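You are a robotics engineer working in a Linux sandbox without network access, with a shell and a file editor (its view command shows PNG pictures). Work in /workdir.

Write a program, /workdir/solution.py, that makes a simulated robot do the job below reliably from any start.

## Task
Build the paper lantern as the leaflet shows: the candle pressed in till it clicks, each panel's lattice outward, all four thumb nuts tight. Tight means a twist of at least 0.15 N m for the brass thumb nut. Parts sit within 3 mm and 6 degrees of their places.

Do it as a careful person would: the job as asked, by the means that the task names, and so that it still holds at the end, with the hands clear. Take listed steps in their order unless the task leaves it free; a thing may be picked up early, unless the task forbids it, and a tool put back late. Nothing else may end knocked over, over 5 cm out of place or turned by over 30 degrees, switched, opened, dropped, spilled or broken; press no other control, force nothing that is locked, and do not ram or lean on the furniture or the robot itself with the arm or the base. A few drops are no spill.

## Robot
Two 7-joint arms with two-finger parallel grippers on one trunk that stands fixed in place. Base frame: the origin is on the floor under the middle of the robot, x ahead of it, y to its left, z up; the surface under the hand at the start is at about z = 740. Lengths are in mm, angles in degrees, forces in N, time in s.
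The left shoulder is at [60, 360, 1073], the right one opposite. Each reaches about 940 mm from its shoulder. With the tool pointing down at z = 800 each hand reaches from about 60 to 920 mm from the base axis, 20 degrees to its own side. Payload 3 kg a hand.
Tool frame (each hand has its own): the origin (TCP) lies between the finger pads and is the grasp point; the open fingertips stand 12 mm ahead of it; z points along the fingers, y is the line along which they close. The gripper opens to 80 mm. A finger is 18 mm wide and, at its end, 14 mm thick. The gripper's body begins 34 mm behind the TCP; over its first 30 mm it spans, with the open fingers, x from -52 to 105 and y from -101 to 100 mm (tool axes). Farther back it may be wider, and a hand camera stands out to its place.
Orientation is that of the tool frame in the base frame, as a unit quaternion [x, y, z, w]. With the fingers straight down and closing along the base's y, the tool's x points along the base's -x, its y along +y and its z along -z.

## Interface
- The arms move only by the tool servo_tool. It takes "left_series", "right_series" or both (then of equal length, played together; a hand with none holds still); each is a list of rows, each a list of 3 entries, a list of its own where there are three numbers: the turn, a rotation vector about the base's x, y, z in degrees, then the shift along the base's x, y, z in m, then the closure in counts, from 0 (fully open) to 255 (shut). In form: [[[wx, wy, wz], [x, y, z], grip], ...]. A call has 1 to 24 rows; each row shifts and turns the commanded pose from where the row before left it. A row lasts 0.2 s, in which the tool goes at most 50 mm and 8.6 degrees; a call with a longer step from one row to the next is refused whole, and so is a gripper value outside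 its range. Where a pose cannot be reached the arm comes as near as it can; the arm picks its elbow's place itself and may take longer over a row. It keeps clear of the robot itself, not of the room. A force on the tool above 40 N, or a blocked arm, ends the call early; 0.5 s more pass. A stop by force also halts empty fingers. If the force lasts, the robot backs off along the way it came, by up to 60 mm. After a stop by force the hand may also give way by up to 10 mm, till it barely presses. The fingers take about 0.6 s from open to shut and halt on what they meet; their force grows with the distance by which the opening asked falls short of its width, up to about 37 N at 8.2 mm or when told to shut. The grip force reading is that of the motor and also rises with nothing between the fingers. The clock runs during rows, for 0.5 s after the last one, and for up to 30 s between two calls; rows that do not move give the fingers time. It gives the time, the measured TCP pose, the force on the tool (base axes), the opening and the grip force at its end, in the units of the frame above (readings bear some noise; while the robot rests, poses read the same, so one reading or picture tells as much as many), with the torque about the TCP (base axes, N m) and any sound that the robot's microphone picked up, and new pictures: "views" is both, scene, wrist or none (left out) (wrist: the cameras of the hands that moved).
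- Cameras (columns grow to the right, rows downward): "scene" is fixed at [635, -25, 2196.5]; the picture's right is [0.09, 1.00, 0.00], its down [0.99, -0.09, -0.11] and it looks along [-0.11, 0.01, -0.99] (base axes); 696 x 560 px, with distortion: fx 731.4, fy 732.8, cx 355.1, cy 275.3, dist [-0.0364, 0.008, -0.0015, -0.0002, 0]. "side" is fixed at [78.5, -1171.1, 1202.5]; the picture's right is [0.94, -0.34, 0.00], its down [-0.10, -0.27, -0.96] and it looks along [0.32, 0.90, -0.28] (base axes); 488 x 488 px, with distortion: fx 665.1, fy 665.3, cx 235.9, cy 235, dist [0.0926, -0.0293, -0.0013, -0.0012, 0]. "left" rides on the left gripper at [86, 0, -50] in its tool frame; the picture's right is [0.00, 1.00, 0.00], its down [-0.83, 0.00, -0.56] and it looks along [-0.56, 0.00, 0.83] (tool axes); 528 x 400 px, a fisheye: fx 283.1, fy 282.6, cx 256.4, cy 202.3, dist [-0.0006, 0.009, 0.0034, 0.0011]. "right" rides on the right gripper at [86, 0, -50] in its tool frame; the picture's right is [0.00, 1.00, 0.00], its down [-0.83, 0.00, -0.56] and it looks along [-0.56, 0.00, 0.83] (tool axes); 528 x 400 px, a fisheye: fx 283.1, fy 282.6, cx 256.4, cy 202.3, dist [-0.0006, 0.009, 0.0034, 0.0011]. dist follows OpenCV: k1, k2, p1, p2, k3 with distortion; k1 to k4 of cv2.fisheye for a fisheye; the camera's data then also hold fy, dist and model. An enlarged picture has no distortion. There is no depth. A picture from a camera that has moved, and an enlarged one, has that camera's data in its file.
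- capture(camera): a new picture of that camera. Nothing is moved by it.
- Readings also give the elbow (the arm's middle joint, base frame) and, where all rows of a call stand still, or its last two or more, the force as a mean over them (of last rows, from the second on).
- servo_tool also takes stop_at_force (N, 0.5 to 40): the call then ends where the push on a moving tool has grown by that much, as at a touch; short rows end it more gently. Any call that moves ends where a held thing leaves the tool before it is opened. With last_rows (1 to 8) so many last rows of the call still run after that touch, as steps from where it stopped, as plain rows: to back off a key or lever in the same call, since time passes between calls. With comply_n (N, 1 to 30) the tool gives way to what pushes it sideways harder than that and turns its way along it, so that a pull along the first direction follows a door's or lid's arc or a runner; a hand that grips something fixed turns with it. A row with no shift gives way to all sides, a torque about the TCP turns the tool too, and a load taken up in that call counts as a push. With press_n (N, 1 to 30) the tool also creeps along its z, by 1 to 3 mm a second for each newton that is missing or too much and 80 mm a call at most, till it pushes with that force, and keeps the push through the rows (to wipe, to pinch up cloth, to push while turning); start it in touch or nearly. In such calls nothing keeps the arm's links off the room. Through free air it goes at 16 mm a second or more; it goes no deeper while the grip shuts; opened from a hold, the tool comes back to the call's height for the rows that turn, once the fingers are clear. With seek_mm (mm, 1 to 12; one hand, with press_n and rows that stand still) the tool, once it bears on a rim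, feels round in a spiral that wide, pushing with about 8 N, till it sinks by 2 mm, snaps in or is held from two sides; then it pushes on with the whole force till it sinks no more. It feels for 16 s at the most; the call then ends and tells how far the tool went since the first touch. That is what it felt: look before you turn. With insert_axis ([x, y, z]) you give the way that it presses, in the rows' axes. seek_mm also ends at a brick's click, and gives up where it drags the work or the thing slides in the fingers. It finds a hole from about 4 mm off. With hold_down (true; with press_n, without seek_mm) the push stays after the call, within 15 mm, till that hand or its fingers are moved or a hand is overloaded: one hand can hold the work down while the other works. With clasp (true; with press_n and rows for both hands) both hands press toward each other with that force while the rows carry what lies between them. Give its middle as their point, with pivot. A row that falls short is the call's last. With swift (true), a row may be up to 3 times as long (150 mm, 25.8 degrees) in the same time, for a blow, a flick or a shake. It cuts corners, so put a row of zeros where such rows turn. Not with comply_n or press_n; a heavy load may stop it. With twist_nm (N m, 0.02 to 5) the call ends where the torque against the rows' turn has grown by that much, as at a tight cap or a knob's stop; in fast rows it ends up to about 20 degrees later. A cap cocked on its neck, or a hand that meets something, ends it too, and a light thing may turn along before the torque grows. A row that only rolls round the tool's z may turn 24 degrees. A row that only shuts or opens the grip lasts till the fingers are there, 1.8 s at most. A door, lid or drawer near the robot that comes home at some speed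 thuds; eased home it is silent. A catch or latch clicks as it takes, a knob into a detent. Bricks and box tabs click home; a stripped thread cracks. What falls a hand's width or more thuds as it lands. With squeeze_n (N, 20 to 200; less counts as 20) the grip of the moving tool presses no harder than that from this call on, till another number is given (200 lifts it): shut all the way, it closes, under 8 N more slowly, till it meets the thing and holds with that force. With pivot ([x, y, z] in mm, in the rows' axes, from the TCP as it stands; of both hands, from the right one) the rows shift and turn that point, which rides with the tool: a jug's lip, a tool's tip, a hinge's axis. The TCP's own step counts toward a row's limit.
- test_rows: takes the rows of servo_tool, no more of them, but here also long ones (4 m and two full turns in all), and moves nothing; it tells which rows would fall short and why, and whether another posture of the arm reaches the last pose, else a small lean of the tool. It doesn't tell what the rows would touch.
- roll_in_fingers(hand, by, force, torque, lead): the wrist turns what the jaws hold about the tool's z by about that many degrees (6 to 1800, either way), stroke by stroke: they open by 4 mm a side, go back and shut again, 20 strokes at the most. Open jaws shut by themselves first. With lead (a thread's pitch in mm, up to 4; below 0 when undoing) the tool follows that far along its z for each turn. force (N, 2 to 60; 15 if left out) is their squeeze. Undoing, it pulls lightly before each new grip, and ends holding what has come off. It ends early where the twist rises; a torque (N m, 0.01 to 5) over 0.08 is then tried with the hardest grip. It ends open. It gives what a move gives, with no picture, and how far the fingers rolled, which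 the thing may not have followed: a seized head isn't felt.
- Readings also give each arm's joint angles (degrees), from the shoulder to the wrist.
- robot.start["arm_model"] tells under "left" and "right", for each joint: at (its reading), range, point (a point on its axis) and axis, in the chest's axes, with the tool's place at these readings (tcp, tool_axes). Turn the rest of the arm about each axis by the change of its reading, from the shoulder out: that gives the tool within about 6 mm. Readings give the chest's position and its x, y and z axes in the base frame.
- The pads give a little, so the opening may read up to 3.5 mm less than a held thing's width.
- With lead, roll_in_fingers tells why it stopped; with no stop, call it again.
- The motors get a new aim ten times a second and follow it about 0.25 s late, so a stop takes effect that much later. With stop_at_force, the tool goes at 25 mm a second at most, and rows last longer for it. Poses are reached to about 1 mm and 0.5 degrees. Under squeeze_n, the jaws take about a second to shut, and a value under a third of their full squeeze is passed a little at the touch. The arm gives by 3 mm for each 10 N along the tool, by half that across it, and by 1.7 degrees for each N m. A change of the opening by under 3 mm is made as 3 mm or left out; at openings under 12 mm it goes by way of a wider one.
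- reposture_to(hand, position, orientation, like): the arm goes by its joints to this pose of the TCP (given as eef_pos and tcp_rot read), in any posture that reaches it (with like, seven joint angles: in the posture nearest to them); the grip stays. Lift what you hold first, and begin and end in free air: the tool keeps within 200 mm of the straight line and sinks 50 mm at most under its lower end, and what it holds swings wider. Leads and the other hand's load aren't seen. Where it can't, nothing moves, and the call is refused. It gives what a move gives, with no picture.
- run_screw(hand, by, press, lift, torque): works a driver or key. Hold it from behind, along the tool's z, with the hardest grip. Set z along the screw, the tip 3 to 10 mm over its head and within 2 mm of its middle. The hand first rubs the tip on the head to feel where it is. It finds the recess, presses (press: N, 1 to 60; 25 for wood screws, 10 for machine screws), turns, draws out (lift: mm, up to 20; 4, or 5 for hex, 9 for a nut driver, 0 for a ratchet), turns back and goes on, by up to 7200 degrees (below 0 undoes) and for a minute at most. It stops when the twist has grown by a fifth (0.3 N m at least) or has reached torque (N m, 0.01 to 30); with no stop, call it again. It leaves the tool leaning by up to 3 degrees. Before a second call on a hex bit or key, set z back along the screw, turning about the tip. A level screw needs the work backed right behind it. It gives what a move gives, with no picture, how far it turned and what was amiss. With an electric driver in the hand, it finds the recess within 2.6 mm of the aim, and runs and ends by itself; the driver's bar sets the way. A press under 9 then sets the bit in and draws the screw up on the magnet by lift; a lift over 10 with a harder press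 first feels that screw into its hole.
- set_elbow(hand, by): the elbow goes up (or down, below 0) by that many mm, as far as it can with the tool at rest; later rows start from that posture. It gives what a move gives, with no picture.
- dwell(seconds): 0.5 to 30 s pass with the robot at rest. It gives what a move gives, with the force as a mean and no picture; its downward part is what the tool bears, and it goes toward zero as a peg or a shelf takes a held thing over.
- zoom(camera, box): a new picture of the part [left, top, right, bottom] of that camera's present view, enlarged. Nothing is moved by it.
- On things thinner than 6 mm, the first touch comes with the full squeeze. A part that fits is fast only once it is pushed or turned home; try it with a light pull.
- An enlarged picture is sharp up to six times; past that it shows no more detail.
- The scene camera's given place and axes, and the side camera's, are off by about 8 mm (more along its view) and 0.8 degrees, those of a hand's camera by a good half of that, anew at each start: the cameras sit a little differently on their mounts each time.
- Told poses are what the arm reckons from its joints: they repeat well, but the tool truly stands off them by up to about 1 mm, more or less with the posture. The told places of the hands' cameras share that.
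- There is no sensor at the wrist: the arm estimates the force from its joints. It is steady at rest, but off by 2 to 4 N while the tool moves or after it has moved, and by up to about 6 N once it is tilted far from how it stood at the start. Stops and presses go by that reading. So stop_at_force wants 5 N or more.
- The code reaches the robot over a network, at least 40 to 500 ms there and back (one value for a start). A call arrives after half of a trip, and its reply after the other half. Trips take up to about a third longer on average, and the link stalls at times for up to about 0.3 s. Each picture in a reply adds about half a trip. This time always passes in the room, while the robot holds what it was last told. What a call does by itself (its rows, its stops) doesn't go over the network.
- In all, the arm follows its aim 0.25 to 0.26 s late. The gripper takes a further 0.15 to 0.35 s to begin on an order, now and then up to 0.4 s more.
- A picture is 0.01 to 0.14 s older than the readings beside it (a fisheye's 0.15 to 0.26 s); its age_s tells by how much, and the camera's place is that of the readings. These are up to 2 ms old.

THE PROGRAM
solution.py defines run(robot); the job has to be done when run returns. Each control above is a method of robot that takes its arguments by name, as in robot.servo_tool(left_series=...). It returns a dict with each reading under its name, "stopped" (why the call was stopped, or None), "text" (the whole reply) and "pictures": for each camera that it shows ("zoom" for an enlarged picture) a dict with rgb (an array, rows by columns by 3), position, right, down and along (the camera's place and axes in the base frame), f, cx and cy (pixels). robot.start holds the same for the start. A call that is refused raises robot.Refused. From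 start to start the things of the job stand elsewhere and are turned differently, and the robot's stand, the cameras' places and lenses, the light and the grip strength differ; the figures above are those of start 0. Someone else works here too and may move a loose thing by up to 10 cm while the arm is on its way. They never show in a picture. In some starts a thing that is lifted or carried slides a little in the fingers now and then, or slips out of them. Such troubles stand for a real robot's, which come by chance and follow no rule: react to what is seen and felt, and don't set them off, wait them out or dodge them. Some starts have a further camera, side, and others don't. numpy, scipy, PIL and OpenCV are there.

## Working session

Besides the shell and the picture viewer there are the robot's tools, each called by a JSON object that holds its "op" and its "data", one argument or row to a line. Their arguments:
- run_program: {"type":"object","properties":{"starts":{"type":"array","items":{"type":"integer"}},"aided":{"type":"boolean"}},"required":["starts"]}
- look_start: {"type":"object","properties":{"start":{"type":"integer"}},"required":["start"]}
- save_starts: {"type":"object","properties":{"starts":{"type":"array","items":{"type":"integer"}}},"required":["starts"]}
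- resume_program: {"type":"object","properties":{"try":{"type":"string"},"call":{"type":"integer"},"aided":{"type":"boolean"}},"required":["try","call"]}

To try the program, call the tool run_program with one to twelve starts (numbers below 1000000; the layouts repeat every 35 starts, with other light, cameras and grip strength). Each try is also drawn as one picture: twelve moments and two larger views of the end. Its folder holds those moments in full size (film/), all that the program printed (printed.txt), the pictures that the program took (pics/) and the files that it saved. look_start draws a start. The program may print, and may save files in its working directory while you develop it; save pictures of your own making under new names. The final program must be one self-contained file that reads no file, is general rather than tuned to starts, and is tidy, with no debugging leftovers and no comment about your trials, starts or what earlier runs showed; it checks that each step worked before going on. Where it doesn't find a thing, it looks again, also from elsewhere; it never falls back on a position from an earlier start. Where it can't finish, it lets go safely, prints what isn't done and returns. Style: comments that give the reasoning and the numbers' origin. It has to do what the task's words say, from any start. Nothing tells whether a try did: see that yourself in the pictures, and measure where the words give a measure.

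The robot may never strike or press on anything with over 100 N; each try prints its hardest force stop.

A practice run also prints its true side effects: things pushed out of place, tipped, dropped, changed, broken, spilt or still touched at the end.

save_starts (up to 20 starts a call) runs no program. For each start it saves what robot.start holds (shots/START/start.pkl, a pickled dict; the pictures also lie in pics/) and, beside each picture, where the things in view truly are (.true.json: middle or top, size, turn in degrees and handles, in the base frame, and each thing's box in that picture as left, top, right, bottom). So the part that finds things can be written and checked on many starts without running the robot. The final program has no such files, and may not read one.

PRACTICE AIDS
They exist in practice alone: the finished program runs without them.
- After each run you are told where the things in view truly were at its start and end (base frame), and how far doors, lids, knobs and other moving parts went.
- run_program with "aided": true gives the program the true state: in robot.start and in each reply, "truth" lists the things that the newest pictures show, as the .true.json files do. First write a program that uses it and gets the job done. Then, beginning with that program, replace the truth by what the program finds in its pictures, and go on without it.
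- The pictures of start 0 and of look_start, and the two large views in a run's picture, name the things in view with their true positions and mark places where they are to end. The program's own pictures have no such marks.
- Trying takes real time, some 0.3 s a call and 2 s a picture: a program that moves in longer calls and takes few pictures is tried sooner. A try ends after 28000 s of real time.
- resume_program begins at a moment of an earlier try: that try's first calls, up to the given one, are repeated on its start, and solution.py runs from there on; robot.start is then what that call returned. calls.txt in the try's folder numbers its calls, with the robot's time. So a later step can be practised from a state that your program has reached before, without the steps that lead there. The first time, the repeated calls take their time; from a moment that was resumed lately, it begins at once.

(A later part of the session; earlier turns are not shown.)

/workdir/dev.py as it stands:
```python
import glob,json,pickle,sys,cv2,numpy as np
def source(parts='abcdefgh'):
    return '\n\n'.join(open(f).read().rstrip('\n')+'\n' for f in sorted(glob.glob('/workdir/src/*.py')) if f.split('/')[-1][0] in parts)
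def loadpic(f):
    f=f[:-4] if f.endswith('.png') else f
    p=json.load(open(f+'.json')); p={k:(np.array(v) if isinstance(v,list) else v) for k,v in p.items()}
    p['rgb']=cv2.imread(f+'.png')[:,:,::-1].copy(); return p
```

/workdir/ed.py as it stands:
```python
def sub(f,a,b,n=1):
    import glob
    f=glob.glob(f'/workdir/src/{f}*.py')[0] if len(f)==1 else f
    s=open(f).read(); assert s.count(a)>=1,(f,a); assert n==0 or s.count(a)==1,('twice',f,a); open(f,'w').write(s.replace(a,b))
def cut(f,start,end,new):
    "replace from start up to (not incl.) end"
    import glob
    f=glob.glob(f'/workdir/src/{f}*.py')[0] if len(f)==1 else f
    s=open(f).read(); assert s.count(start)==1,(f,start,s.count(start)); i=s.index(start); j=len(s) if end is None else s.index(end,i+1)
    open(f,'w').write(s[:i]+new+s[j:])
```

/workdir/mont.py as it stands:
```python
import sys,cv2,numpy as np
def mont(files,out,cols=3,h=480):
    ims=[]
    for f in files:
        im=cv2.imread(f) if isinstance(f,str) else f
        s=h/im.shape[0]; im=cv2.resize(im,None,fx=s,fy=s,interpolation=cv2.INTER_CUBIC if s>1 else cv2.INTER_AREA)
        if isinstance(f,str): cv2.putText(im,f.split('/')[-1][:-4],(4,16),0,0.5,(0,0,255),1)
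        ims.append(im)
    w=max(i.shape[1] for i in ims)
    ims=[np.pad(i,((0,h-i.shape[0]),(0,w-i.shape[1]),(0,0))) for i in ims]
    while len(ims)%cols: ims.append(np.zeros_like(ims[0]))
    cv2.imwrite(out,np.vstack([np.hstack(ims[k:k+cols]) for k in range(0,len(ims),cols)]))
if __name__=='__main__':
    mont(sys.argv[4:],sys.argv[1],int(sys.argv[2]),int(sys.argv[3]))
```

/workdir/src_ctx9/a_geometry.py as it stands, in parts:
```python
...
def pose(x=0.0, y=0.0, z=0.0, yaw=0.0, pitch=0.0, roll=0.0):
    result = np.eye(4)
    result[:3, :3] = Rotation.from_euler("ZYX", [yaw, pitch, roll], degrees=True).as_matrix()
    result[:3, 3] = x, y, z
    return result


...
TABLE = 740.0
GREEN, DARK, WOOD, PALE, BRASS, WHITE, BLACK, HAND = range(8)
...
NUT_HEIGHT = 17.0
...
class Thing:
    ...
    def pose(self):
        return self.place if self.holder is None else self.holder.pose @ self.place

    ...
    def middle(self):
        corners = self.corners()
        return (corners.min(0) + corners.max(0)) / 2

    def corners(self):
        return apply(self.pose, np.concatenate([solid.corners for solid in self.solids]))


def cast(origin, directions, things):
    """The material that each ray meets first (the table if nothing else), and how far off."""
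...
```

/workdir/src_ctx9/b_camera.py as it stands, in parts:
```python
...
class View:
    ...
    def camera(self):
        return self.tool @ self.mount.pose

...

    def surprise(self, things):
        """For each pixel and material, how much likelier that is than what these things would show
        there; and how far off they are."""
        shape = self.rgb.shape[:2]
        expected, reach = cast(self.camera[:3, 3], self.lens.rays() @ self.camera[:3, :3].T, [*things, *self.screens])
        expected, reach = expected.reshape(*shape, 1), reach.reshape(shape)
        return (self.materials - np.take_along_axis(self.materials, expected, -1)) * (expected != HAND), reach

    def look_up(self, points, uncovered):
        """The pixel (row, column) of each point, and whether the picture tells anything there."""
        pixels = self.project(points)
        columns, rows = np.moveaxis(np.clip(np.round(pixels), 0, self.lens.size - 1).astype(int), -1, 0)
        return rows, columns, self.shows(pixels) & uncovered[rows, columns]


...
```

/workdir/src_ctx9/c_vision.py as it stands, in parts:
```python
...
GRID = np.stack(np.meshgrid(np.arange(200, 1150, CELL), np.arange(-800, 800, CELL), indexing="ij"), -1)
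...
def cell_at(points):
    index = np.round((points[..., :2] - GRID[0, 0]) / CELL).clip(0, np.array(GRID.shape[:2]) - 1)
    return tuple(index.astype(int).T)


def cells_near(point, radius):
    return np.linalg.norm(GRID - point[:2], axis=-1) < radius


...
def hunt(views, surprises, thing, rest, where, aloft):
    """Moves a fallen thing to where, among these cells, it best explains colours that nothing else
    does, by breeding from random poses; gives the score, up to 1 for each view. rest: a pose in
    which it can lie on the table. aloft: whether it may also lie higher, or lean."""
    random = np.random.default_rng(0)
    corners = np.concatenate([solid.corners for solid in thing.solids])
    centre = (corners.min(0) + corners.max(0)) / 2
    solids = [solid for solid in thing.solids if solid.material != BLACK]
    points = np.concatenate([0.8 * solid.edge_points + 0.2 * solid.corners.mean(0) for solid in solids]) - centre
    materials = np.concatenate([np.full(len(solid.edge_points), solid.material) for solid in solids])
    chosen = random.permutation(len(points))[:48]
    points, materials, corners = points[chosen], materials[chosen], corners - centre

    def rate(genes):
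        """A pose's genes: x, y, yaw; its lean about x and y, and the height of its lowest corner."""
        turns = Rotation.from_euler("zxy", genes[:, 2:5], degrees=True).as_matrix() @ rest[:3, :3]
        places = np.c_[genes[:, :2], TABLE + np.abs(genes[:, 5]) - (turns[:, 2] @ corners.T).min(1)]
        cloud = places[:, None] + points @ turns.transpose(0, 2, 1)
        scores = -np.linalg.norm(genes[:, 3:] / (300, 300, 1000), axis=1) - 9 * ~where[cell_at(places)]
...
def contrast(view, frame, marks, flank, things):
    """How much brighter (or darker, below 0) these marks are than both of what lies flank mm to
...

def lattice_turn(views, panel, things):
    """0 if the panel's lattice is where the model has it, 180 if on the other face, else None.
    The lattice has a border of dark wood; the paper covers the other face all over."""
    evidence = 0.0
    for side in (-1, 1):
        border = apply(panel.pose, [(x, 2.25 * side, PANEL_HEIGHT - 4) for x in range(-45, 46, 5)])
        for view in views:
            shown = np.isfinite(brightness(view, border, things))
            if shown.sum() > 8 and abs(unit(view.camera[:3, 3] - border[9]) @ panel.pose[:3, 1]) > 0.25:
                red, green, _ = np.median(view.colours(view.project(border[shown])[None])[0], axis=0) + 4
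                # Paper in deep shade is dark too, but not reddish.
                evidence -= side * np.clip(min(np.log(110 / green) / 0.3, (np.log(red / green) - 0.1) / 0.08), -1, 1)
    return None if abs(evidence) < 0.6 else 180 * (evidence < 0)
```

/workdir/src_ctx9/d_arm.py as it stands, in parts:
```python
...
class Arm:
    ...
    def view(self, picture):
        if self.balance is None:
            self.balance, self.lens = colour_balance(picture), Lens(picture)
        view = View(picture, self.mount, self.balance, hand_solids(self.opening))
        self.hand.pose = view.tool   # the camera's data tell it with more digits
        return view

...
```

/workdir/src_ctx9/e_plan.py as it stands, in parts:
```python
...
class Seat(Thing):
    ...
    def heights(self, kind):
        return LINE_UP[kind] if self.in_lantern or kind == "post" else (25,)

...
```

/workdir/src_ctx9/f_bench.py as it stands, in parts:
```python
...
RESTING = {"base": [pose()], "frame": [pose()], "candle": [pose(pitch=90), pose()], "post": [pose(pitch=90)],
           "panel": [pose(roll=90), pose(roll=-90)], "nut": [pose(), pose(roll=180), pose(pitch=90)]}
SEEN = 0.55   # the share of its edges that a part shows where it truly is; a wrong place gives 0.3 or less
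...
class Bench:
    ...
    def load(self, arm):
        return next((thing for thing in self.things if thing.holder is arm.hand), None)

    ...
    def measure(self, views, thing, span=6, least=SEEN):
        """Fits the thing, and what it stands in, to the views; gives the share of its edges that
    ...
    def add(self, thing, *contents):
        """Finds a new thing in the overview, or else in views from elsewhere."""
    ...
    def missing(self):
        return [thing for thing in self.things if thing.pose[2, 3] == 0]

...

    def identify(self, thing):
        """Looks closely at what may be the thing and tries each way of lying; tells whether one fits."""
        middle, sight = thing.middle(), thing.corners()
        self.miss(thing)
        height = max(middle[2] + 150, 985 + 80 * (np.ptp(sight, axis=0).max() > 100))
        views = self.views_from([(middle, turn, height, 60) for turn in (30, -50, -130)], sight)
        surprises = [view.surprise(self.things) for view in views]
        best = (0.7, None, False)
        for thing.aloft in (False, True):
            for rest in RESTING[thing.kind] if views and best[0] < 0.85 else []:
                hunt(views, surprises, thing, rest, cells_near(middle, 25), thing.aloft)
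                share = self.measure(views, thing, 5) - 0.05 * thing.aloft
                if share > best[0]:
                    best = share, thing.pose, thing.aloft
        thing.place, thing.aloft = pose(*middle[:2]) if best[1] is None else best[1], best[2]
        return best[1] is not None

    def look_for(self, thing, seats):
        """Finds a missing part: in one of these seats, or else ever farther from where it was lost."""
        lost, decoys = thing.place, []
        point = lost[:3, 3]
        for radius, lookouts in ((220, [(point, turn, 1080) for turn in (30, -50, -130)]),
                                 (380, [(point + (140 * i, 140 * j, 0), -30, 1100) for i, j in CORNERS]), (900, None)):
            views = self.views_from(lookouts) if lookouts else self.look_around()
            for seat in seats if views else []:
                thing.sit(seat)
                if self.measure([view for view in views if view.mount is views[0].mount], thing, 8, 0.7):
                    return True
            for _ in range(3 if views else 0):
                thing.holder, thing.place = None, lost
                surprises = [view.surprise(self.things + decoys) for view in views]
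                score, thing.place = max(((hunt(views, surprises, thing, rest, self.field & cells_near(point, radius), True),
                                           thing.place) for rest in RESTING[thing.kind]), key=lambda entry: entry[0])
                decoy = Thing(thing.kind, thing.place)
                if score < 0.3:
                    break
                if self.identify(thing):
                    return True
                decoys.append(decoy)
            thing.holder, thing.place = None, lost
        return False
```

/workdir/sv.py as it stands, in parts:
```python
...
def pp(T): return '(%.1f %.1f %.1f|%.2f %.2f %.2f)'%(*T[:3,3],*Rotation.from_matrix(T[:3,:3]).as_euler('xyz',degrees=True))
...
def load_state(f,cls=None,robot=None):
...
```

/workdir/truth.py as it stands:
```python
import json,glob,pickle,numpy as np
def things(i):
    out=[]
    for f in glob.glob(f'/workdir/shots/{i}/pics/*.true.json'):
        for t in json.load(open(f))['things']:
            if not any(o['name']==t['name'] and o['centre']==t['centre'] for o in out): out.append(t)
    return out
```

```bash
cd /workdir && for d in runs/03[0-5]*; do echo "== $d: $(grep -v '^real' $d/printed.txt | cut -c1-110 | uniq | head -6 | tr '\n' '|')"; done 2>/dev/null | cut -c1-420; cat sv.py t_h.py tw.py
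```

```text
== runs/030_start9: [465.2 129.  941.2] ypr [-97.54   0.08 179.91] [[466.0, 128.0, 936.0], [464.0, 129.0, 837.0], [475.0, 45.0, 90|(0, 0) touch [464.1 128.5 936.1] [-0.7  1.9  2.5] [[464.0, 128.0, 930.0]]|  seek 17.4 [469.  130.  932.2] [-4.6  3.2  6.2] 23.0 None {'the right tool went since the first touch': [4.6,|  up [470.1 128.7 936.6] [[470.0, 128.0, 933.0], [467.0, 129.0, 842.0], [479.0, 44.0, 910.0]]|(3, 0) tou
== runs/031_start9: (np.True_, np.True_) (463.6 130.2 914.0|82.8 0.0 0.0) (0.3 -0.0 15.2|180.0 0.0 180.0)|(np.True_, np.True_) (463.2 130.2 914.0|82.9 0.0 0.0) (0.3 -0.0 15.1|180.0 0.0 180.0)|3.5 [ 3.34 -0.23] [ 3.   -0.59] 6.97 [930.0] [837.0]|3 [3.07 0.01] [ 3.21 -0.51] 6.87 [931.0] [837.0]|2.5 [ 2.29 -0.6 ] [ 2.59 -0.64] 6.97 [931.0] [837.0]|2 [1.98 0.14] [ 1.78 -0.64] 6.17 [930.0] [845.0]|
== runs/032_start9: (np.True_, np.True_) (465.5 129.4 914.0|82.5 0.0 0.0) (0.6 -0.0 17.3|-180.0 0.0 -180.0)|(np.True_, np.True_) (462.9 130.1 914.0|82.7 0.0 0.0) (0.9 -0.0 20.5|180.0 0.0 180.0)|3.5 [-2.51 -0.52] [-3.2  -1.24] 6.96 [930.0] [837.0]|3 [-3.    0.35] [-3.62  0.22] 6.86 [930.0] [837.0]|2.5 [-2.18  0.44] [-2.16 -0.17] 6.96 [930.0] [837.0]|2 [-1.97 -0.29] [-1.79 -0.42] 5.06 [929.0] [843.0]|
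== runs/033_start9: (np.True_, np.True_) (463.4 130.6 914.0|82.8 0.0 0.0) (0.5 -0.0 17.8|-180.0 0.0 -180.0)|(np.True_, np.True_) (463.2 129.9 914.0|82.8 0.0 0.0) (0.5 -0.0 17.8|-180.0 0.0 -180.0)|True|[[464.0, 131.0, 929.0], [662.0, -191.0, 748.0], [882.0, -149.0, 748.0], [774.0, 98.0, 748.0]]|[[391.0, 34.0, 837.0], [464.0, 130.0, 842.0], [487.0, -38.0, 837.0], [560.0, 57.0, 837.0]]|
== runs/034_start19: Setback: the base has slipped from the fingers|Setback: the candle has been moved|Setback: the left arm was stopped on its way: stopped in row 5 (left hand): the held thing left the tool; the |Setback: the nut has slipped from the fingers|  File "solution.py", line 1247, in spot|    share = self.measure([view for view in views if view.mount is arm.mount], thing, 8, least)|
== runs/034_start21: Setback: the fingers met something on their way to the base|The lantern is built.|
== runs/034_start22: Setback: the candle did not click|Giving up: a step failed again and again|Not done, left to fit: 1 of 1 candle, 4 of 4 posts, 4 of 4 panels, 1 of 1 top frame, 4 of 4 thumb nuts|
== runs/034_start25: Setback: no grip takes the candle to its place|Giving up: a step failed again and again|Not done, left to fit: 1 of 1 candle, 4 of 4 posts, 4 of 4 panels, 1 of 1 top frame, 4 of 4 thumb nuts|
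== runs/034_start28: Setback: the panel doesn't go into its place|Giving up: the panel goes neither into its place nor back|Not done, left to fit: 3 of 4 panels, 1 of 1 top frame, 4 of 4 thumb nuts|
== runs/034_start31:   File "solution.py", line 1247, in spot|    share = self.measure([view for view in views if view.mount is arm.mount], thing, 8, least)|  File "solution.py", line 1227, in measure|    share = fit(views, unknowns, self.things, span, parts)[0]|            ~~~^^^^^^^^^^^^^^^^^^^^^^^^^^^^^^^^^^^^^^^^^^^|  File "solution.py", line 2067, in fit|
== runs/034_start38: Setback: the left arm was stopped on its way: stopped in row 1 (left hand): the force on the tool passed its l|Setback: the candle is not seen in its cup|Giving up: a step failed again and again|Not done, left to fit: 1 of 1 candle, 4 of 4 posts, 4 of 4 panels, 1 of 1 top frame, 4 of 4 thumb nuts|
== runs/034_start47: Setback: the post has slipped from the fingers|Giving up: the post that was dropped is not to be seen|Not done, left to fit: 2 of 4 posts, 4 of 4 panels, 1 of 1 top frame, 4 of 4 thumb nuts|
== runs/034_start49: Setback: no grip takes the post to its place|Giving up: a step failed again and again|Not done, left to fit: 2 of 4 posts, 4 of 4 panels, 1 of 1 top frame, 4 of 4 thumb nuts|
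== runs/034_start51: Setback: the right arm fell short of its goal|Setback: the nut doesn't go into its place|The lantern is built.|
== runs/034_start53: Setback: the nut has slipped from the fingers|Setback: the left arm fell short of its goal|Setback: the fingers closed to 49.6 mm, not on the candle|Setback: the right arm fell short of its goal|Setback: the fingers closed to 49.6 mm, not on the candle|Setback: the right arm fell short of its goal|
== runs/034_start69: Setback: the nut has slipped from the fingers|  File "solution.py", line 1247, in spot|    share = self.measure([view for view in views if view.mount is arm.mount], thing, 8, least)|  File "solution.py", line 1227, in measure|    share = fit(views, unknowns, self.things, span, parts)[0]|            ~~~^^^^^^^^^^^^^^^^^^^^^^^^^^^^^^^^^^^^^^^^^^^|
== runs/035_start19: Setback: the fingers met something on their way to the base|Setback: the base has slipped from the fingers|The lantern is built.|
== runs/035_start22: Setback: the fingers closed to 36.9 mm, not on the nut|The lantern is built.|
== runs/035_start23: The lantern is built.|
== runs/035_start24: Setback: no grip takes the panel to its place|Giving up: a step failed again and again|Not done, left to fit: 1 of 4 panels, 1 of 1 top frame, 4 of 4 thumb nuts|
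== runs/035_start26: Setback: the candle has been moved|Setback: the post did not lie in the fingers as it should|Setback: the nut has left its stud|The lantern is built.|
== runs/035_start28: Setback: the candle did not lie in the fingers as it should|Setback: the panel has slipped from the fingers|Giving up: the panel that has fallen is not to be seen|Not done, left to fit: 1 of 4 panels, 1 of 1 top frame, 4 of 4 thumb nuts|
== runs/035_start31: Setback: the right arm fell short of its goal|Giving up: a step failed again and again|Setback: the right arm fell short of its goal|Not done, left to fit: 2 of 4 thumb nuts|
== runs/035_start38: Setback: the post did not lie in the fingers as it should|Setback: the fingers closed to 37.0 mm, not on the nut|Setback: the nut is not to be seen|Setback: the right arm fell short of its goal|Setback: the left arm fell short of its goal|Setback: the right arm fell short of its goal|
== runs/035_start47: The lantern is built.|
== runs/035_start49: Setback: the right arm fell short of its goal|Setback: the post doesn't go into its place|Setback: the nut has slipped from the fingers|Setback: no grip takes the nut to its place|Giving up: a step failed again and again|Not done, left to fit: 2 of 4 thumb nuts|
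== runs/035_start53: The lantern is built.|
== runs/035_start69: Setback: the fingers closed to 37.0 mm, not on the nut|The lantern is built.|
# offline survey replay helper
from tw import *
import tw,sys,os,re,time
np.set_printoptions(precision=2,suppress=True,linewidth=220)
def pp(T): return '(%.1f %.1f %.1f|%.2f %.2f %.2f)'%(*T[:3,3],*Rotation.from_matrix(T[:3,:3]).as_euler('xyz',degrees=True))
def replay(run,cls=None):
    i=int(run.split('start')[1]); fs=[f for f in sorted(glob.glob(f'runs/{run}/pics/*.png'),key=lambda f:int(f.split('/')[-1].split('_')[0])) if '/000_' not in f][:18]
    if run.startswith('027'): fs[4],fs[5]=fs[5],fs[4]; fs[10],fs[11]=fs[11],fs[10]
    class R: start=pickle.load(open(f'shots/{i%35}/start.pkl','rb'))
    b=(cls or Bench)(R); b.out=[]; b.go=lambda *a:None; b.find_again=lambda a,t: b.out.append('AGAIN '+t.kind)
    def nowhere(t): raise Setback('no '+t.kind)
    b.find_anywhere=nowhere
    if int(run[:3])<30: b.look_around=lambda: [b.arms[k//2].look() for k in range(4)]
    for a in b.arms:
        a.look=lambda a=a: a.view(loadpic(fs.pop(0))); a.zoom=lambda *x,a=a: a.view(loadpic(fs.pop(0))); a.open_to=lambda w,a=a: setattr(a,'opening',w+.1)
    return b
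def load_state(f,cls=None,robot=None):
    D=pickle.load(open(f,'rb'))
    class R: start=pickle.load(open('shots/0/start.pkl','rb'))
    b=(cls or Lantern)(robot or R); T=[]
    for k,p,h,ho,fi in D['things']:
        t=Thing(k,p); t.home=h; T.append(t)
    for t,(k,p,h,ho,fi) in zip(T,D['things']):
        t.holder=None if ho is None else (T[ho] if isinstance(ho,int) else [a.hand for a in b.arms if a.name==ho][0])
        if fi: b.fitted.append(t)
    b.things=T; b.base=b.of_kind('base')[0]
    for a,(m,bal,aim,cl,lens) in zip(b.arms,D['arms']):
        a.mount.pose=m; a.balance=bal; a.aim=aim; a.hand.pose=aim; a.closure=cl; a.opening=80*(1-cl/255); a.lens=Lens.__new__(Lens); vars(a.lens).update(lens)
    b.clutter,b.table,b.field,b.work_spot,b.panels_sorted=D['clutter'].astype(float),D['table'],D['field'],D['work'],D['sorted']; b.calibrated=b.surveyed=True
    h=np.zeros(GRID.shape[:2]); np.maximum.at(h,cell_at(b.clutter),b.clutter[:,2]-740); b.raise_clutter(D['heights']>0 if 'heights' in D else ndimage.binary_opening(ndimage.maximum_filter(h,3)>0,np.ones((10,10))))
    return b
from sv import *
for run,st,pic in (('034_start19','state407','456_right'),('034_start19','state442','493_right'),('034_start69','state548','607_left'),('034_start69','state603','664_left')):
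    b=load_state(f'runs/{run}/{st}.pkl'); arm=[a for a in b.arms if a.name in pic][0]
    nut=[t for t in b.of_kind('nut') if t not in b.fitted and t.holder is not None][0]; b.miss(nut); pt=nut.pose[:3,3]
    arm.opening=37; v=arm.view(loadpic(f'runs/{run}/pics/{pic}'))
    t=time.time(); s=[v.surprise(b.things)]; print('surprise',time.time()-t)
    for rest in RESTING['nut']:
        t=time.time(); sc=hunt([v],s,nut,rest,b.field&cells_near(pt,220),True); print(run,st,round(sc,2),pp(nut.pose),round(time.time()-t,1))
from dev import *
exec(source())
from truth import things as _things
def tworld(i):
    W=[]; T=_things(i); 
    for t in T:
        x,y,z=t['centre']; n=t['name']; a=t['yaw']
        if n=='lantern base': W.append(Thing('base',pose(x,y,740,a)))
        if n=='lantern top frame': W.append(Thing('frame',pose(x,y,740,a)))
        if n=='brass thumb nut': W.append(Thing('nut',pose(x,y,740,a)))
        if n=='lantern post': W.append(Thing('post',pose(x,y,768,a)))
        if n=='paper panel': W.append(Thing('panel',pose(x,y,748,a)))
        if n=='candle': W.append(Thing('candle',pose(x,y,758,a+180)@pose(pitch=90)@pose(z=-27.5)))
    for k,n,m in (('post stand','lantern post',0),('panel stand','paper panel',0)):
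        P=[t for t in T if t['name']==n]; c=np.mean([t['centre'] for t in P],0)
        W.append(Thing(k,pose(c[0],c[1],740,P[0]['yaw'])))
    return W
def draw(view,things,scale=1):
    im=np.clip(view.rgb,0,255).astype(np.uint8)[:,:,::-1].copy()
    if scale!=1: im=cv2.resize(im,None,fx=scale,fy=scale,interpolation=cv2.INTER_CUBIC)
    for t in things:
        T=t.pose; P=apply(T,np.concatenate([s.edge_points for s in t.solids])); G=np.concatenate([s.edge_tangents for s in t.solids])@T[:3,:3].T
        e=find_edges(view,P,G,things,0.8)
        if e is None: continue
        uv=(view.project(P[e[0]])+.5)*scale-.5
        for (u,v),w in zip(uv,e[4]): cv2.circle(im,(int(round(u)),int(round(v))),0 if scale*view.lens.focal[0]<700 else 1,(255,255,0) if w>0 else (255,0,255),-1)
    return im
def mkgroup(kind):
    t=Thing(kind,pose(600,0,740)); g=[t]
    if kind=='post stand': g+=[Thing('post',pose(30*i,30*j,28),t) for i,j in CORNERS]
    if kind=='panel stand': g+=[Thing('panel',pose(0,y,8),t) for y in(-60,-20,20,60)]
    if kind=='candle': t.pose=pose(600,0,758,pitch=90)
    return g
```

```bash
cd /workdir && python3 mont.py m.png 2 560 start0/pics/000_scene.png start0/pics/000_side.png; cat > t_e.py <<'E'
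from sv import *
import glob
for f in sorted(glob.glob('runs/035_*/step*.pkl')):
    run=f.split('/')[1]
    if run in globals().setdefault('seen',set()): continue
    seen.add(run); D=pickle.load(open(f,'rb')); G=GRID[D['table']]
    T={k:p for k,p,*_ in D['things']}
    print(run,G.min(0),G.max(0),'pstand',T['panel stand'][:2,3],'poststand',T['post stand'][:2,3],'frame',T['frame'][:2,3])
E
python3 t_e.py
```

```text
035_start19 [ 290. -715.] [1145.  700.] pstand [714.   217.41] poststand [ 789.02 -165.7 ] frame [576.83 435.6 ]
035_start22 [ 240. -665.] [1100.  740.] pstand [570.29 217.88] poststand [ 697.17 -155.72] frame [582.1 438.2]
035_start23 [ 285. -665.] [1145.  750.] pstand [684.79 235.4 ] poststand [ 799.54 -139.26] frame [656.63 457.6 ]
035_start24 [ 240. -710.] [1100.  690.] pstand [741.13 125.69] poststand [ 736.18 -172.02] frame [706.   344.99]
035_start26 [ 240. -710.] [1095.  690.] pstand [577.57 188.99] poststand [ 608.24 -209.08] frame [685.34 429.3 ]
035_start28 [ 340. -715.] [1145.  695.] pstand [713.   162.82] poststand [ 789.7  -189.01] frame [751.2  421.04]
035_start31 [ 335. -615.] [1145.  790.] pstand [697.04 297.67] poststand [820.66 -79.03] frame [833.9  524.87]
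035_start38 [ 240. -760.] [1105.  645.] pstand [704.6 135.8] poststand [ 695.64 -252.08] frame [566.91 320.18]
035_start47 [ 290. -770.] [1145.  640.] pstand [612.2 108.2] poststand [ 753.72 -283.9 ] frame [551.08 325.27]
035_start49 [ 290. -660.] [1145.  740.] pstand [773.6  223.61] poststand [ 749.91 -141.3 ] frame [783.88 411.89]
035_start53 [ 285. -565.] [1145.  795.] pstand [684.31 367.14] poststand [758.5  -53.42] frame [630.43 616.14]
035_start69 [ 340. -565.] [1145.  795.] pstand [652.95 341.78] poststand [849.01 -70.85] frame [695.69 572.09]
```

View /workdir/m.png

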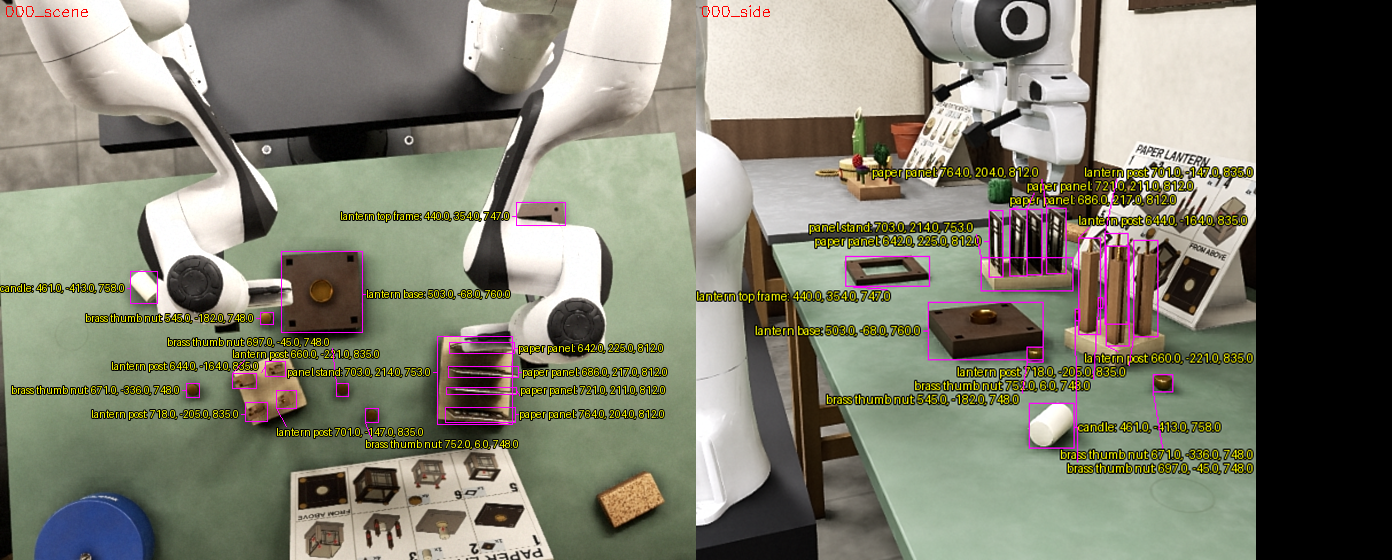

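```bash
cd /workdir && cat > /tmp/e.py <<'E'
import sys; sys.path.insert(0,'/workdir')
from ed import *
sub('c','''    points = np.concatenate([0.8 * solid.edge_points + 0.2 * solid.corners.mean(0) for solid in solids]) - centre
    materials = np.concatenate([np.full(len(solid.edge_points), solid.material) for solid in solids])
''','''    points = np.concatenate([solid.edge_points + (0.2 * (solid.corners.mean(0) - solid.edge_points)).clip(-3, 3)
                             for solid in solids]) - centre
    materials = np.concatenate([np.full(len(solid.edge_points), solid.material) for solid in solids])
    if thing.kind == "panel":   # either face may be up, and the lattice's has both colours
        surprises = [(surprise[..., [WHITE, DARK, PALE]].max(-1, keepdims=True), reach) for surprise, reach in surprises]
        materials[:] = 0
''')
E
python3 /tmp/e.py; ls runs/037_start22/pics | tail -20; grep -n "look_for\|identify\|hunt\|fit " runs/037_start22/log.txt | tail -30 | cut -c1-200; tail -30 runs/037_start22/calls.txt | cut -c1-150
```

```text
419_left.json
419_left.png
421_zoom.json
421_zoom.png
423_zoom.json
423_zoom.png
425_zoom.json
425_zoom.png
427_zoom.json
427_zoom.png
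430_zoom.json
430_zoom.png
432_zoom.json
432_zoom.png
434_zoom.json
434_zoom.png
436_zoom.json
436_zoom.png
438_zoom.json
438_zoom.png
90:  79    681     hunt   panel(788.8 124.0 980.3|67.1 6.3 130.2) (0.0 0.0 0.0|0.0 0.0 90.0)  True => 0.67
91:  79    681     fit 3 panel:0.10 | panel(1.4 -1.6 2.9|-2.8 -0.9 -0.9) f79_26
92:  79    681     hunt   panel(828.9 165.2 930.4|-170.4 -34.4 -102.1) (0.0 0.0 0.0|0.0 0.0 -90.0)  True => 0.57
93:  79    681     fit 3 panel:0.10 | panel(0.7 -2.7 0.2|1.7 1.4 -2.2) f79_27
94:  79    681   identify => False
95:  79    681   hunt   panel(810.3 29.5 935.4|179.4 -44.3 74.5) (0.0 0.0 0.0|0.0 0.0 90.0)  True => 1.80
96:  79    681   hunt   panel(814.0 171.6 945.5|-167.9 2.6 -116.9) (0.0 0.0 0.0|0.0 0.0 -90.0)  True => 1.90
97:  79    681   > identify  panel(814.0 171.6 945.5|-167.9 2.6 -116.9)
98:  85    702     hunt   panel(805.2 180.6 742.2|39.8 0.0 90.0) (0.0 0.0 0.0|0.0 0.0 90.0)  False => -0.13
99:  85    702     fit 3 panel:0.06 | panel(0.9 -0.0 0.9|-0.0 -0.6 0.0) f85_28
100:  85    702     hunt   panel(808.6 57.5 742.2|-39.2 0.0 -90.0) (0.0 0.0 0.0|0.0 0.0 -90.0)  False => -0.19
101:  85    702     fit 3 panel:0.05 | panel(-5.1 -0.0 1.4|-0.0 2.2 -0.0) f85_29
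102:  85    702     hunt   panel(816.7 167.5 943.2|39.8 27.7 102.2) (0.0 0.0 0.0|0.0 0.0 90.0)  True => 0.90
103:  85    702     fit 3 panel:0.12 | panel(-1.9 0.6 -0.2|-1.2 -0.7 -0.7) f85_30
104:  85    702     hunt   panel(854.7 167.0 874.6|-152.2 36.3 -45.3) (0.0 0.0 0.0|0.0 0.0 -90.0)  True => 0.81
105:  85    702     fit 3 panel:0.10 | panel(-0.7 1.0 1.1|-2.0 -0.6 -0.1) f85_31
106:  85    702   identify => False
107:  85    702   hunt   panel(810.9 32.4 987.2|156.7 -61.7 107.5) (0.0 0.0 0.0|0.0 0.0 90.0)  True => 1.69
108:  85    702   hunt   panel(847.7 144.6 952.3|168.4 -40.3 -100.4) (0.0 0.0 0.0|0.0 0.0 -90.0)  True => 1.73
109:  85    702   > identify  panel(847.7 144.6 952.3|168.4 -40.3 -100.4)
110:  91    724     hunt   panel(810.8 123.5 742.2|38.6 0.0 90.0) (0.0 0.0 0.0|0.0 0.0 90.0)  False => -0.09
111:  91    724     fit 3 panel:0.06 | panel(3.5 0.0 -0.5|-0.0 -1.8 0.0) f91_32
112:  91    724     hunt   panel(814.2 38.6 742.2|-36.2 0.0 -90.0) (0.0 0.0 0.0|0.0 0.0 -90.0)  False => -0.12
113:  91    724     fit 3 panel:0.03 | panel(-3.0 0.0 1.2|-0.0 1.1 -0.0) f91_33
114:  91    724     hunt   panel(827.3 131.3 918.1|36.1 39.6 109.1) (0.0 0.0 0.0|0.0 0.0 90.0)  True => 1.06
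115:  91    724     fit 3 panel:0.11 | panel(-0.8 -0.4 -2.3|0.6 -0.9 -1.4) f91_34
116:  91    724     hunt   panel(852.4 149.6 837.5|177.0 -40.1 -90.1) (0.0 0.0 0.0|0.0 0.0 -90.0)  True => 1.08
117:  91    724     fit 3 panel:0.10 | panel(-3.0 4.1 -1.7|-2.3 -0.7 1.4) f91_35
118:  91    724   identify => False
119:  91    724 look_for => False
362 649.8 s capture
363 651.9 s servo_tool
364 651.9 s capture
365 654.2 s servo_tool
366 654.3 s capture
367 658.5 s servo_tool
368 661.3 s servo_tool
369 661.4 s capture
370 663.5 s servo_tool
371 663.6 s capture
372 666.0 s servo_tool
373 666.1 s capture
374 674.7 s servo_tool
375 674.8 s zoom
376 677.9 s servo_tool
377 678.0 s zoom
378 681.0 s servo_tool
379 681.1 s zoom
380 696.3 s servo_tool
381 696.4 s zoom
382 699.4 s servo_tool
383 699.5 s zoom
384 702.5 s servo_tool
385 702.6 s zoom
386 717.5 s servo_tool
387 717.6 s zoom
388 720.6 s servo_tool
389 720.7 s zoom
390 723.6 s servo_tool
391 723.7 s zoom
```

```bash
cd /workdir && cat t_n.py; ls runs/037_start22/*.pkl; sed -n 1,40p runs/037_start22/log.txt | cut -c1-170; sed -n 305,325p runs/037_start22/calls.txt; ls runs/037_start22/pics | grep png | tr '\n' ' ' | cut -c1-900
```

```text
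from sv import *
b=replay('035_start38',Lantern); b.survey()
n=max(b.of_kind('nut'),key=lambda n:n.pose[0,3])
b.things=[t for t in b.things if t.kind in('post stand','panel stand') or t is n]
A,B=pickle.load(open('leaf.pkl','rb'))[3]; d=unit(B-A); e=d[::-1]*[1,-1]
print(A, [GRID[np.flatnonzero(b.heights[r,:170]>0)[::1].max() if 0 else r, np.flatnonzero(b.heights[r,100:200]>0).min()+100] for r in range(126,150,3) if b.heights[r,100:200].any()])
true=np.array([[*(A+u*d+v*e),740+1.73*min(v,297-v)] for u in range(0,420,4) for v in np.arange(0,297,2.)])
ob=b.obstacles(n); rest=ob[len(b.clutter):]; a=b.arms[0]; a.longest=716.5
G=[Grip(pose(yaw=yaw) @ tool(-7 * np.sign(lean), 0, 17, 0, lean), 23, 0) for yaw in range(0,360,5) for lean in (26,30,-26,-30,-33, -36,-39, -42,-45)]
for op in (37,29):
  r=[(round(column_room(a,n.pose@g.place,op,np.r_[true,rest]),1),round(column_room(a,n.pose@g.place,op,rest),1),pp(g.place),round(a.stretch(n.pose@g.place))) for g in G]
  print(sorted(r,reverse=True)[:6])
runs/037_start22/flat.pkl
runs/037_start22/state14.pkl
   2    498 plan     => left panel(551.8 214.2 748.0|-75.7 0.0 -2.0) grip(0.0 0.0 124.5|180.0 0.0 180.0)c4.0 seat(400.0 400.0 746.0|0.0 0.0 0.0)
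   5    502 fit 1 panel:0.92 panel stand:1.00 panel:0.99 | panel stand(-0.3 -0.7 -0.5|0.0 0.0 0.0) panel(0.2 -0.6 -0.5|0.0 0.0 -2.0) panel(-0.2 -0.4 -0.5|0.0 0.0 1.9) 
   5    502 > grasp  left panel(551.2 214.1 748.0|-75.5 0.0 -2.0) grip(0.0 0.0 124.5|180.0 0.0 180.0)c4.0
   6    504   steer 1 miss [0.14 0.49 0.71] lag [ 0.45  0.5  -0.61] q7 -57.6 -59 stretch 436
   8    508   shut 3.9 29.1
   8    508 grasp => [0.03 0.01 1.  ]
  11    517 touch stopped in row 12   F [0.2, -1.9, 3.1] T [0.19, 0.01, -0.02] o 3.9
  11    517 sink_to left (399.4 328.5 838.1|180.0 0.0 145.0) 6 => 3.83
  14    524 > look_for  panel(400.1 334.2 0.0|0.0 0.0 0.0) 
  20    532   hunt   panel(335.8 359.6 742.6|91.5 -0.1 90.0) (0.0 0.0 0.0|0.0 0.0 90.0)  True => 1.61
  20    532   hunt   panel(465.3 356.9 742.8|91.4 0.0 -89.7) (0.0 0.0 0.0|0.0 0.0 -90.0)  True => 1.60
  20    532   > identify  panel(335.8 359.6 742.6|91.5 -0.1 90.0)
  26    547     hunt   panel(460.2 365.0 742.2|-88.8 0.0 90.0) (0.0 0.0 0.0|0.0 0.0 90.0)  False => 1.49
  26    547     fit 3 panel:0.25 | panel(-0.5 0.1 7.0|-0.0 -0.2 0.0) f26_0
  26    547     hunt   panel(460.0 365.4 742.2|91.1 0.0 -90.0) (0.0 0.0 0.0|0.0 0.0 -90.0)  False => 1.47
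  26    547     fit 3 panel:0.15 | panel(1.1 0.7 5.0|-0.0 0.1 -0.0) f26_1
  26    547     hunt   panel(333.2 361.0 749.1|90.4 0.7 88.0) (0.0 0.0 0.0|0.0 0.0 90.0)  True => 1.46
  26    547     fit 3 panel:0.00 | panel(1.1 -0.3 0.3|0.1 -0.5 -0.2) f26_2
  26    547     hunt   panel(465.4 364.4 743.6|90.6 -0.6 -89.7) (0.0 0.0 0.0|0.0 0.0 -90.0)  True => 1.45
  26    547     fit 3 panel:0.01 | panel(0.2 0.1 -0.0|-0.0 -0.1 0.0) f26_3
  26    547   identify => False
  26    547   hunt   panel(224.9 473.9 954.7|87.0 35.6 68.9) (0.0 0.0 0.0|0.0 0.0 90.0)  True => 0.97
  26    547   hunt   panel(271.4 481.4 982.4|-177.7 50.1 -83.6) (0.0 0.0 0.0|0.0 0.0 -90.0)  True => 1.00
  26    547   > identify  panel(271.4 481.4 982.4|-177.7 50.1 -83.6)
  30    561     hunt   panel(305.9 394.9 742.2|-115.7 0.0 90.0) (0.0 0.0 0.0|0.0 0.0 90.0)  False => -0.30
  30    561     fit 2 panel:0.02 | panel(-0.2 -0.0 -0.9|0.0 1.0 0.0) f30_4
  30    561     hunt   panel(304.9 461.8 742.2|117.2 0.0 -90.0) (0.0 0.0 0.0|0.0 0.0 -90.0)  False => -0.30
  30    561     fit 2 panel:0.02 | panel(1.6 -0.0 1.3|-0.0 0.3 -0.0) f30_5
  30    561     hunt   panel(329.1 376.7 866.9|-113.4 -43.9 95.7) (0.0 0.0 0.0|0.0 0.0 90.0)  True => 0.09
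  30    561     fit 2 panel:0.08 | panel(2.0 -0.5 2.0|-2.0 -2.0 0.9) f30_6
  30    561     hunt   panel(328.5 377.9 915.8|108.0 64.9 -55.8) (0.0 0.0 0.0|0.0 0.0 -90.0)  True => 0.19
  30    561     fit 2 panel:0.06 | panel(-0.7 -2.4 -1.7|3.8 -0.5 -1.2) f30_7
  30    561   identify => False
  30    561   hunt   panel(296.7 141.1 958.8|-119.4 30.3 122.3) (0.0 0.0 0.0|0.0 0.0 90.0)  True => 0.90
  30    561   hunt   panel(218.3 193.0 930.5|-102.3 28.4 -48.4) (0.0 0.0 0.0|0.0 0.0 -90.0)  True => 0.92
  30    561   > identify  panel(218.3 193.0 930.5|-102.3 28.4 -48.4)
  32    568     hunt   panel(301.0 148.6 742.2|-126.8 -0.0 90.0) (0.0 0.0 0.0|0.0 0.0 90.0)  False => -0.20
  32    568     fit 1 panel:0.04 | panel(0.7 0.0 -0.4|-0.0 -1.4 0.0) f32_8
  32    568     hunt   panel(292.4 141.2 742.2|55.8 0.0 -90.0) (0.0 0.0 0.0|0.0 0.0 -90.0)  False => -0.25
  32    568     fit 1 panel:0.01 | panel(-0.8 0.0 -0.0|-0.0 0.1 -0.0) f32_9
305 504.5 s servo_tool
306 506.5 s servo_tool
307 507.5 s servo_tool
308 509.1 s servo_tool
309 514.3 s servo_tool
310 517.4 s servo_tool
311 519.0 s servo_tool
312 520.7 s servo_tool
313 523.7 s servo_tool
314 523.8 s capture
315 526.2 s servo_tool
316 526.3 s capture
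317 529.4 s servo_tool
318 529.5 s capture
319 532.5 s servo_tool
320 532.6 s capture
321 540.6 s servo_tool
322 540.7 s zoom
323 543.5 s servo_tool
324 543.6 s zoom
325 546.7 s servo_tool
344_zoom.png 355_left.png 357_left.png 359_left.png 362_left.png 364_zoom.png 366_zoom.png 368_zoom.png 370_zoom.png 373_zoom.png 375_zoom.png 377_left.png 379_left.png 381_left.png 383_left.png 385_zoom.png 388_zoom.png 390_zoom.png 392_zoom.png 394_zoom.png 396_zoom.png 399_zoom.png 401_zoom.png 403_zoom.png 407_right.png 409_right.png 411_right.png 414_left.png 417_left.png 419_left.png 421_zoom.png 423_zoom.png 425_zoom.png 427_zoom.png 430_zoom.png 432_zoom.png 434_zoom.png 436_zoom.png 438_zoom.png 
```

```bash
cd /workdir && cat > /tmp/e.py <<'E'
import sys; sys.path.insert(0,'/workdir')
from ed import *
cut('b','    def surprise(self, things):','    def look_up(','')
sub('f','''    def identify(self, thing):''','''    def surprise(self, view, things):
        """For each pixel and material, how much likelier that is than what these things would show
        there, 0 where the view shows the hand, the clutter or the floor; and how far off they are."""
        origin, rays = view.camera[:3, 3], view.lens.rays() @ view.camera[:3, :3].T
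        expected, reach = cast(origin, rays, [*things, *view.screens])
        for height in range(0, 281, 40):
            cells = cell_at(origin + rays * min(TABLE + height - origin[2], 0) / rays[:, 2:].clip(None, -0.01))
            expected[(expected == GREEN) & (self.heights[cells] > height if height else ~self.table[cells])] = HAND
        expected, reach = expected.reshape(*view.rgb.shape[:2], 1), reach.reshape(view.rgb.shape[:2])
        return (view.materials - np.take_along_axis(view.materials, expected, -1)) * (expected != HAND), reach

    def identify(self, thing):''')
cut('f','        surprises = [view.surprise(self.things) for view in views]','        thing.place, thing.aloft = pose(*middle[:2])','''        surprises = [self.surprise(view, self.things) for view in views]
        best = (0.7, None, False)
        for thing.aloft in (False, True):
            for rest in RESTING[thing.kind] if views and best[0] < 0.85 else []:
                hunt(views, surprises, thing, rest, cells_near(middle, 25), thing.aloft)
                for thing.place in [thing.place] + [thing.place @ pose(yaw=180)] * (thing.kind == "panel"):
                    share = self.measure(views, thing, 5) - 0.05 * thing.aloft
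                    if (share > best[0] and thing.corners()[:, 2].min() > TABLE - 2.5
                            and not (thing.kind == "nut" and shows_hole(views, thing, self.things))):
                        best = share, thing.pose, thing.aloft
''')
sub('f','surprises = [view.surprise(self.things + decoys) for view in views]','surprises = [self.surprise(view, self.things + decoys) for view in views]')
sub('f','"panel": [pose(roll=90), pose(roll=-90)],','"panel": [pose(roll=90), pose(), pose(pitch=90)],')
sub('c','''def lattice_turn(''','''def shows_hole(views, nut, things):
    """Whether the face that the model has closed is dark in its middle."""
    contrasts = np.concatenate([contrast(view, nut.pose, [(0, 0, NUT_HEIGHT)], 5.5, things) for view in views])
    return len(contrasts) > 0 and np.median(contrasts) < -0.3


def lattice_turn(''')
E
python3 /tmp/e.py; cat > t_h.py <<'E'
from sv import *
def test(run,st,kind,pics,zooms,op):
    b=load_state(f'runs/{run}/{st}.pkl'); th=b.missing()[0]
    L=lambda p:[a for a in b.arms if a.name==(p.split('_')[1] if 'zoom' not in p else side)][0]
    side=pics[0].split('_')[1]; arm=L(pics[0]); arm.opening=op
    sets=[[arm.view(loadpic(f'runs/{run}/pics/{p}')) for p in P] for P in (pics,zooms)]
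    b.views_from=lambda *a: sets.pop(0) if sets else []
    b.look_around=lambda: []
    t=time.time(); print(run,b.look_for(th,[]),pp(th.pose),th.middle(),th.aloft,time.time()-t)
test('037_start22','state14','panel',['357_left','359_left','362_left'],['364_zoom','366_zoom','368_zoom'],60)
E
python3 t_h.py; grep -n "look_for\|identify" runs/035_start49/log.txt runs/035_start28/log.txt | head -20; ls runs/035_start49/state* runs/035_start28/state*
```

```text
037_start22 True (400.1 278.7 742.2|90.00 0.00 -179.01) [398.98 343.21 742.25] False 7.179669380187988
runs/035_start49/log.txt:476: 440    771 > look_for  nut(523.4 23.7 0.0|0.0 0.0 0.0) 
runs/035_start49/log.txt:481: 447    787   > identify  nut(589.0 -184.7 765.0|97.1 51.8 79.7)
runs/035_start49/log.txt:494: 454    807   identify => True
runs/035_start49/log.txt:495: 454    807 look_for => True
runs/035_start49/log.txt:628: 627   1449 > look_for  nut(693.1 -406.2 0.0|0.0 0.0 0.0) 
runs/035_start49/log.txt:633: 633   1459   > identify  nut(681.3 -365.8 757.1|-16.2 0.3 -179.7)
runs/035_start49/log.txt:640: 639   1476   identify => True
runs/035_start49/log.txt:641: 639   1476 look_for => True
runs/035_start28/log.txt:391: 367    575 > look_for  panel(721.7 171.0 0.0|0.0 0.0 0.0) 
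runs/035_start28/log.txt:398: 373    584   > identify  panel(975.5 90.4 883.0|90.1 -1.5 -49.2)
runs/035_start28/log.txt:407: 379    599   identify => False
runs/035_start28/log.txt:410: 379    599   > identify  panel(906.9 63.3 983.1|-34.3 30.1 -139.9)
runs/035_start28/log.txt:419: 385    617   identify => False
runs/035_start28/log.txt:422: 385    617   > identify  panel(961.5 94.1 795.6|34.8 34.4 -64.2)
runs/035_start28/log.txt:431: 391    634   identify => False
runs/035_start28/log.txt:438: 399    647   > identify  panel(913.3 -61.2 856.9|116.3 -30.8 136.9)
runs/035_start28/log.txt:447: 406    667   identify => False
runs/035_start28/log.txt:450: 406    667   > identify  panel(954.3 88.8 826.6|-174.0 -22.4 81.4)
runs/035_start28/log.txt:459: 413    689   identify => False
runs/035_start28/log.txt:462: 413    689   > identify  panel(999.2 26.5 819.6|89.2 -1.4 -52.8)
runs/035_start28/state367.pkl
runs/035_start49/state440.pkl
runs/035_start49/state627.pkl
```

```bash
cd /workdir && cat >> sv.py <<'E'
def pics_after(run,call):
    "picture files taken after this call, in order"
    C=[l.split() for l in open(f'runs/{run}/calls.txt')]; C=[int(c[0]) for c in C if c and c[-1] in('capture','zoom')]
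    fs=[f for f in sorted(glob.glob(f'runs/{run}/pics/*.png'),key=lambda f:int(f.split('/')[-1].split('_')[0])) if '/000_' not in f]
    return [f for c,f in zip(C[::-1],fs[::-1]) if c>call][::-1]
E
cat > t_h.py <<'E'
from sv import *
def test(run,call,op,off=0,nz=3,only=None):
    b=load_state(f'runs/{run}/state{call}.pkl'); th=b.missing()[0]
    fs=pics_after(run,call+off); print([f.split('/')[-1] for f in fs[:7]])
    side=fs[0].split('_')[-1][:-4]; arm=[a for a in b.arms if a.name==side][0]; arm.opening=op
    sets=[[arm.view(loadpic(p)) for p in P] for P in (fs[:3],fs[3:3+nz])]
    if only: sets[1]=sets[0]
    b.views_from=lambda *a: sets.pop(0) if sets else []
    b.look_around=lambda: []
    m=b.measure
    def mm(*a): r=m(*a); print('   ',pp(th.pose),th.aloft,round(r,2)); return r
    b.measure=mm
    t=time.time(); print(run,b.look_for(th,[]),pp(th.pose),th.middle(),th.aloft,time.time()-t)
if __name__=='__main__':
  test('035_start49',440,37); test('035_start49',627,37); test('035_start28',367,12.5,only=1)
E
python3 t_h.py; grep -i "panel" runs/035_start28/*.txt | grep -v log.txt | tail -8 | cut -c1-600
```

```text
['491_left.png', '493_left.png', '495_left.png', '498_zoom.png', '500_zoom.png', '502_zoom.png', '508_zoom.png']
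    (605.2 -198.1 740.0|0.00 0.00 102.00) False 0.0
    (603.1 -196.7 757.0|180.00 0.00 -6.18) False 0.0
    (597.1 -203.1 752.1|-33.61 90.00 0.00) False 0.0
    (602.9 -197.2 740.5|-1.15 -2.15 -105.70) True 0.0
    (603.2 -197.9 757.8|-176.00 0.69 -11.06) True 0.0
    (596.1 -202.6 752.3|-91.29 71.44 -64.24) True 0.0
035_start49 False (523.4 23.7 0.0|0.00 0.00 0.00) [523.37  23.68   8.49] False 12.40127682685852
['687_right.png', '689_right.png', '691_right.png', '693_zoom.png', '695_zoom.png', '697_zoom.png']
    (680.1 -365.6 740.0|0.00 0.00 -164.39) False 0.88
    (680.2 -365.6 757.0|180.00 0.00 1.79) False 0.98
    (690.1 -363.3 752.1|167.72 90.00 0.00) False 0.0
035_start49 True (680.2 -365.6 757.0|180.00 0.00 1.79) [ 680.23 -365.61  748.5 ] False 6.747779846191406
['412_left.png', '414_left.png', '416_left.png', '419_zoom.png', '421_zoom.png', '423_zoom.png', '425_zoom.png']
    (496.3 106.1 742.2|90.00 0.00 10.07) False 0.0
    (496.3 106.1 742.2|-90.00 -0.00 -169.93) False 0.0
    (508.8 47.6 740.0|0.00 0.00 -149.22) False 0.0
    (508.8 47.6 740.0|0.00 0.00 30.78) False 0.0
    (541.7 5.3 794.5|-121.04 90.00 0.00) False 0.0
    (541.7 5.3 794.5|-58.96 -90.00 0.00) False 0.0
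    (474.5 20.3 864.0|38.19 49.93 81.02) True 0.0
    (474.5 20.3 864.0|-38.19 -49.93 -98.98) True 0.0
    (503.2 42.9 812.2|-1.91 -3.92 -151.12) True 0.0
    (503.2 42.9 812.2|1.91 3.92 28.88) True 0.0
    (559.4 69.8 919.3|-169.91 61.64 40.01) True 0.0
    (559.4 69.8 919.3|169.91 -61.64 -139.99) True 0.0
035_start28 False (721.7 171.0 0.0|0.00 0.00 0.00) [721.73 171.04  64.5 ] False 16.693195819854736
runs/035_start28/printed.txt:Setback: the panel has slipped from the fingers
runs/035_start28/printed.txt:Giving up: the panel that has fallen is not to be seen
runs/035_start28/printed.txt:Not done, left to fit: 1 of 4 panels, 1 of 1 top frame, 4 of 4 thumb nuts<string>:1514: UserWarning: Gimbal lock detected. Setting third angle to zero since it is not possible to uniquely determine all angles.
```

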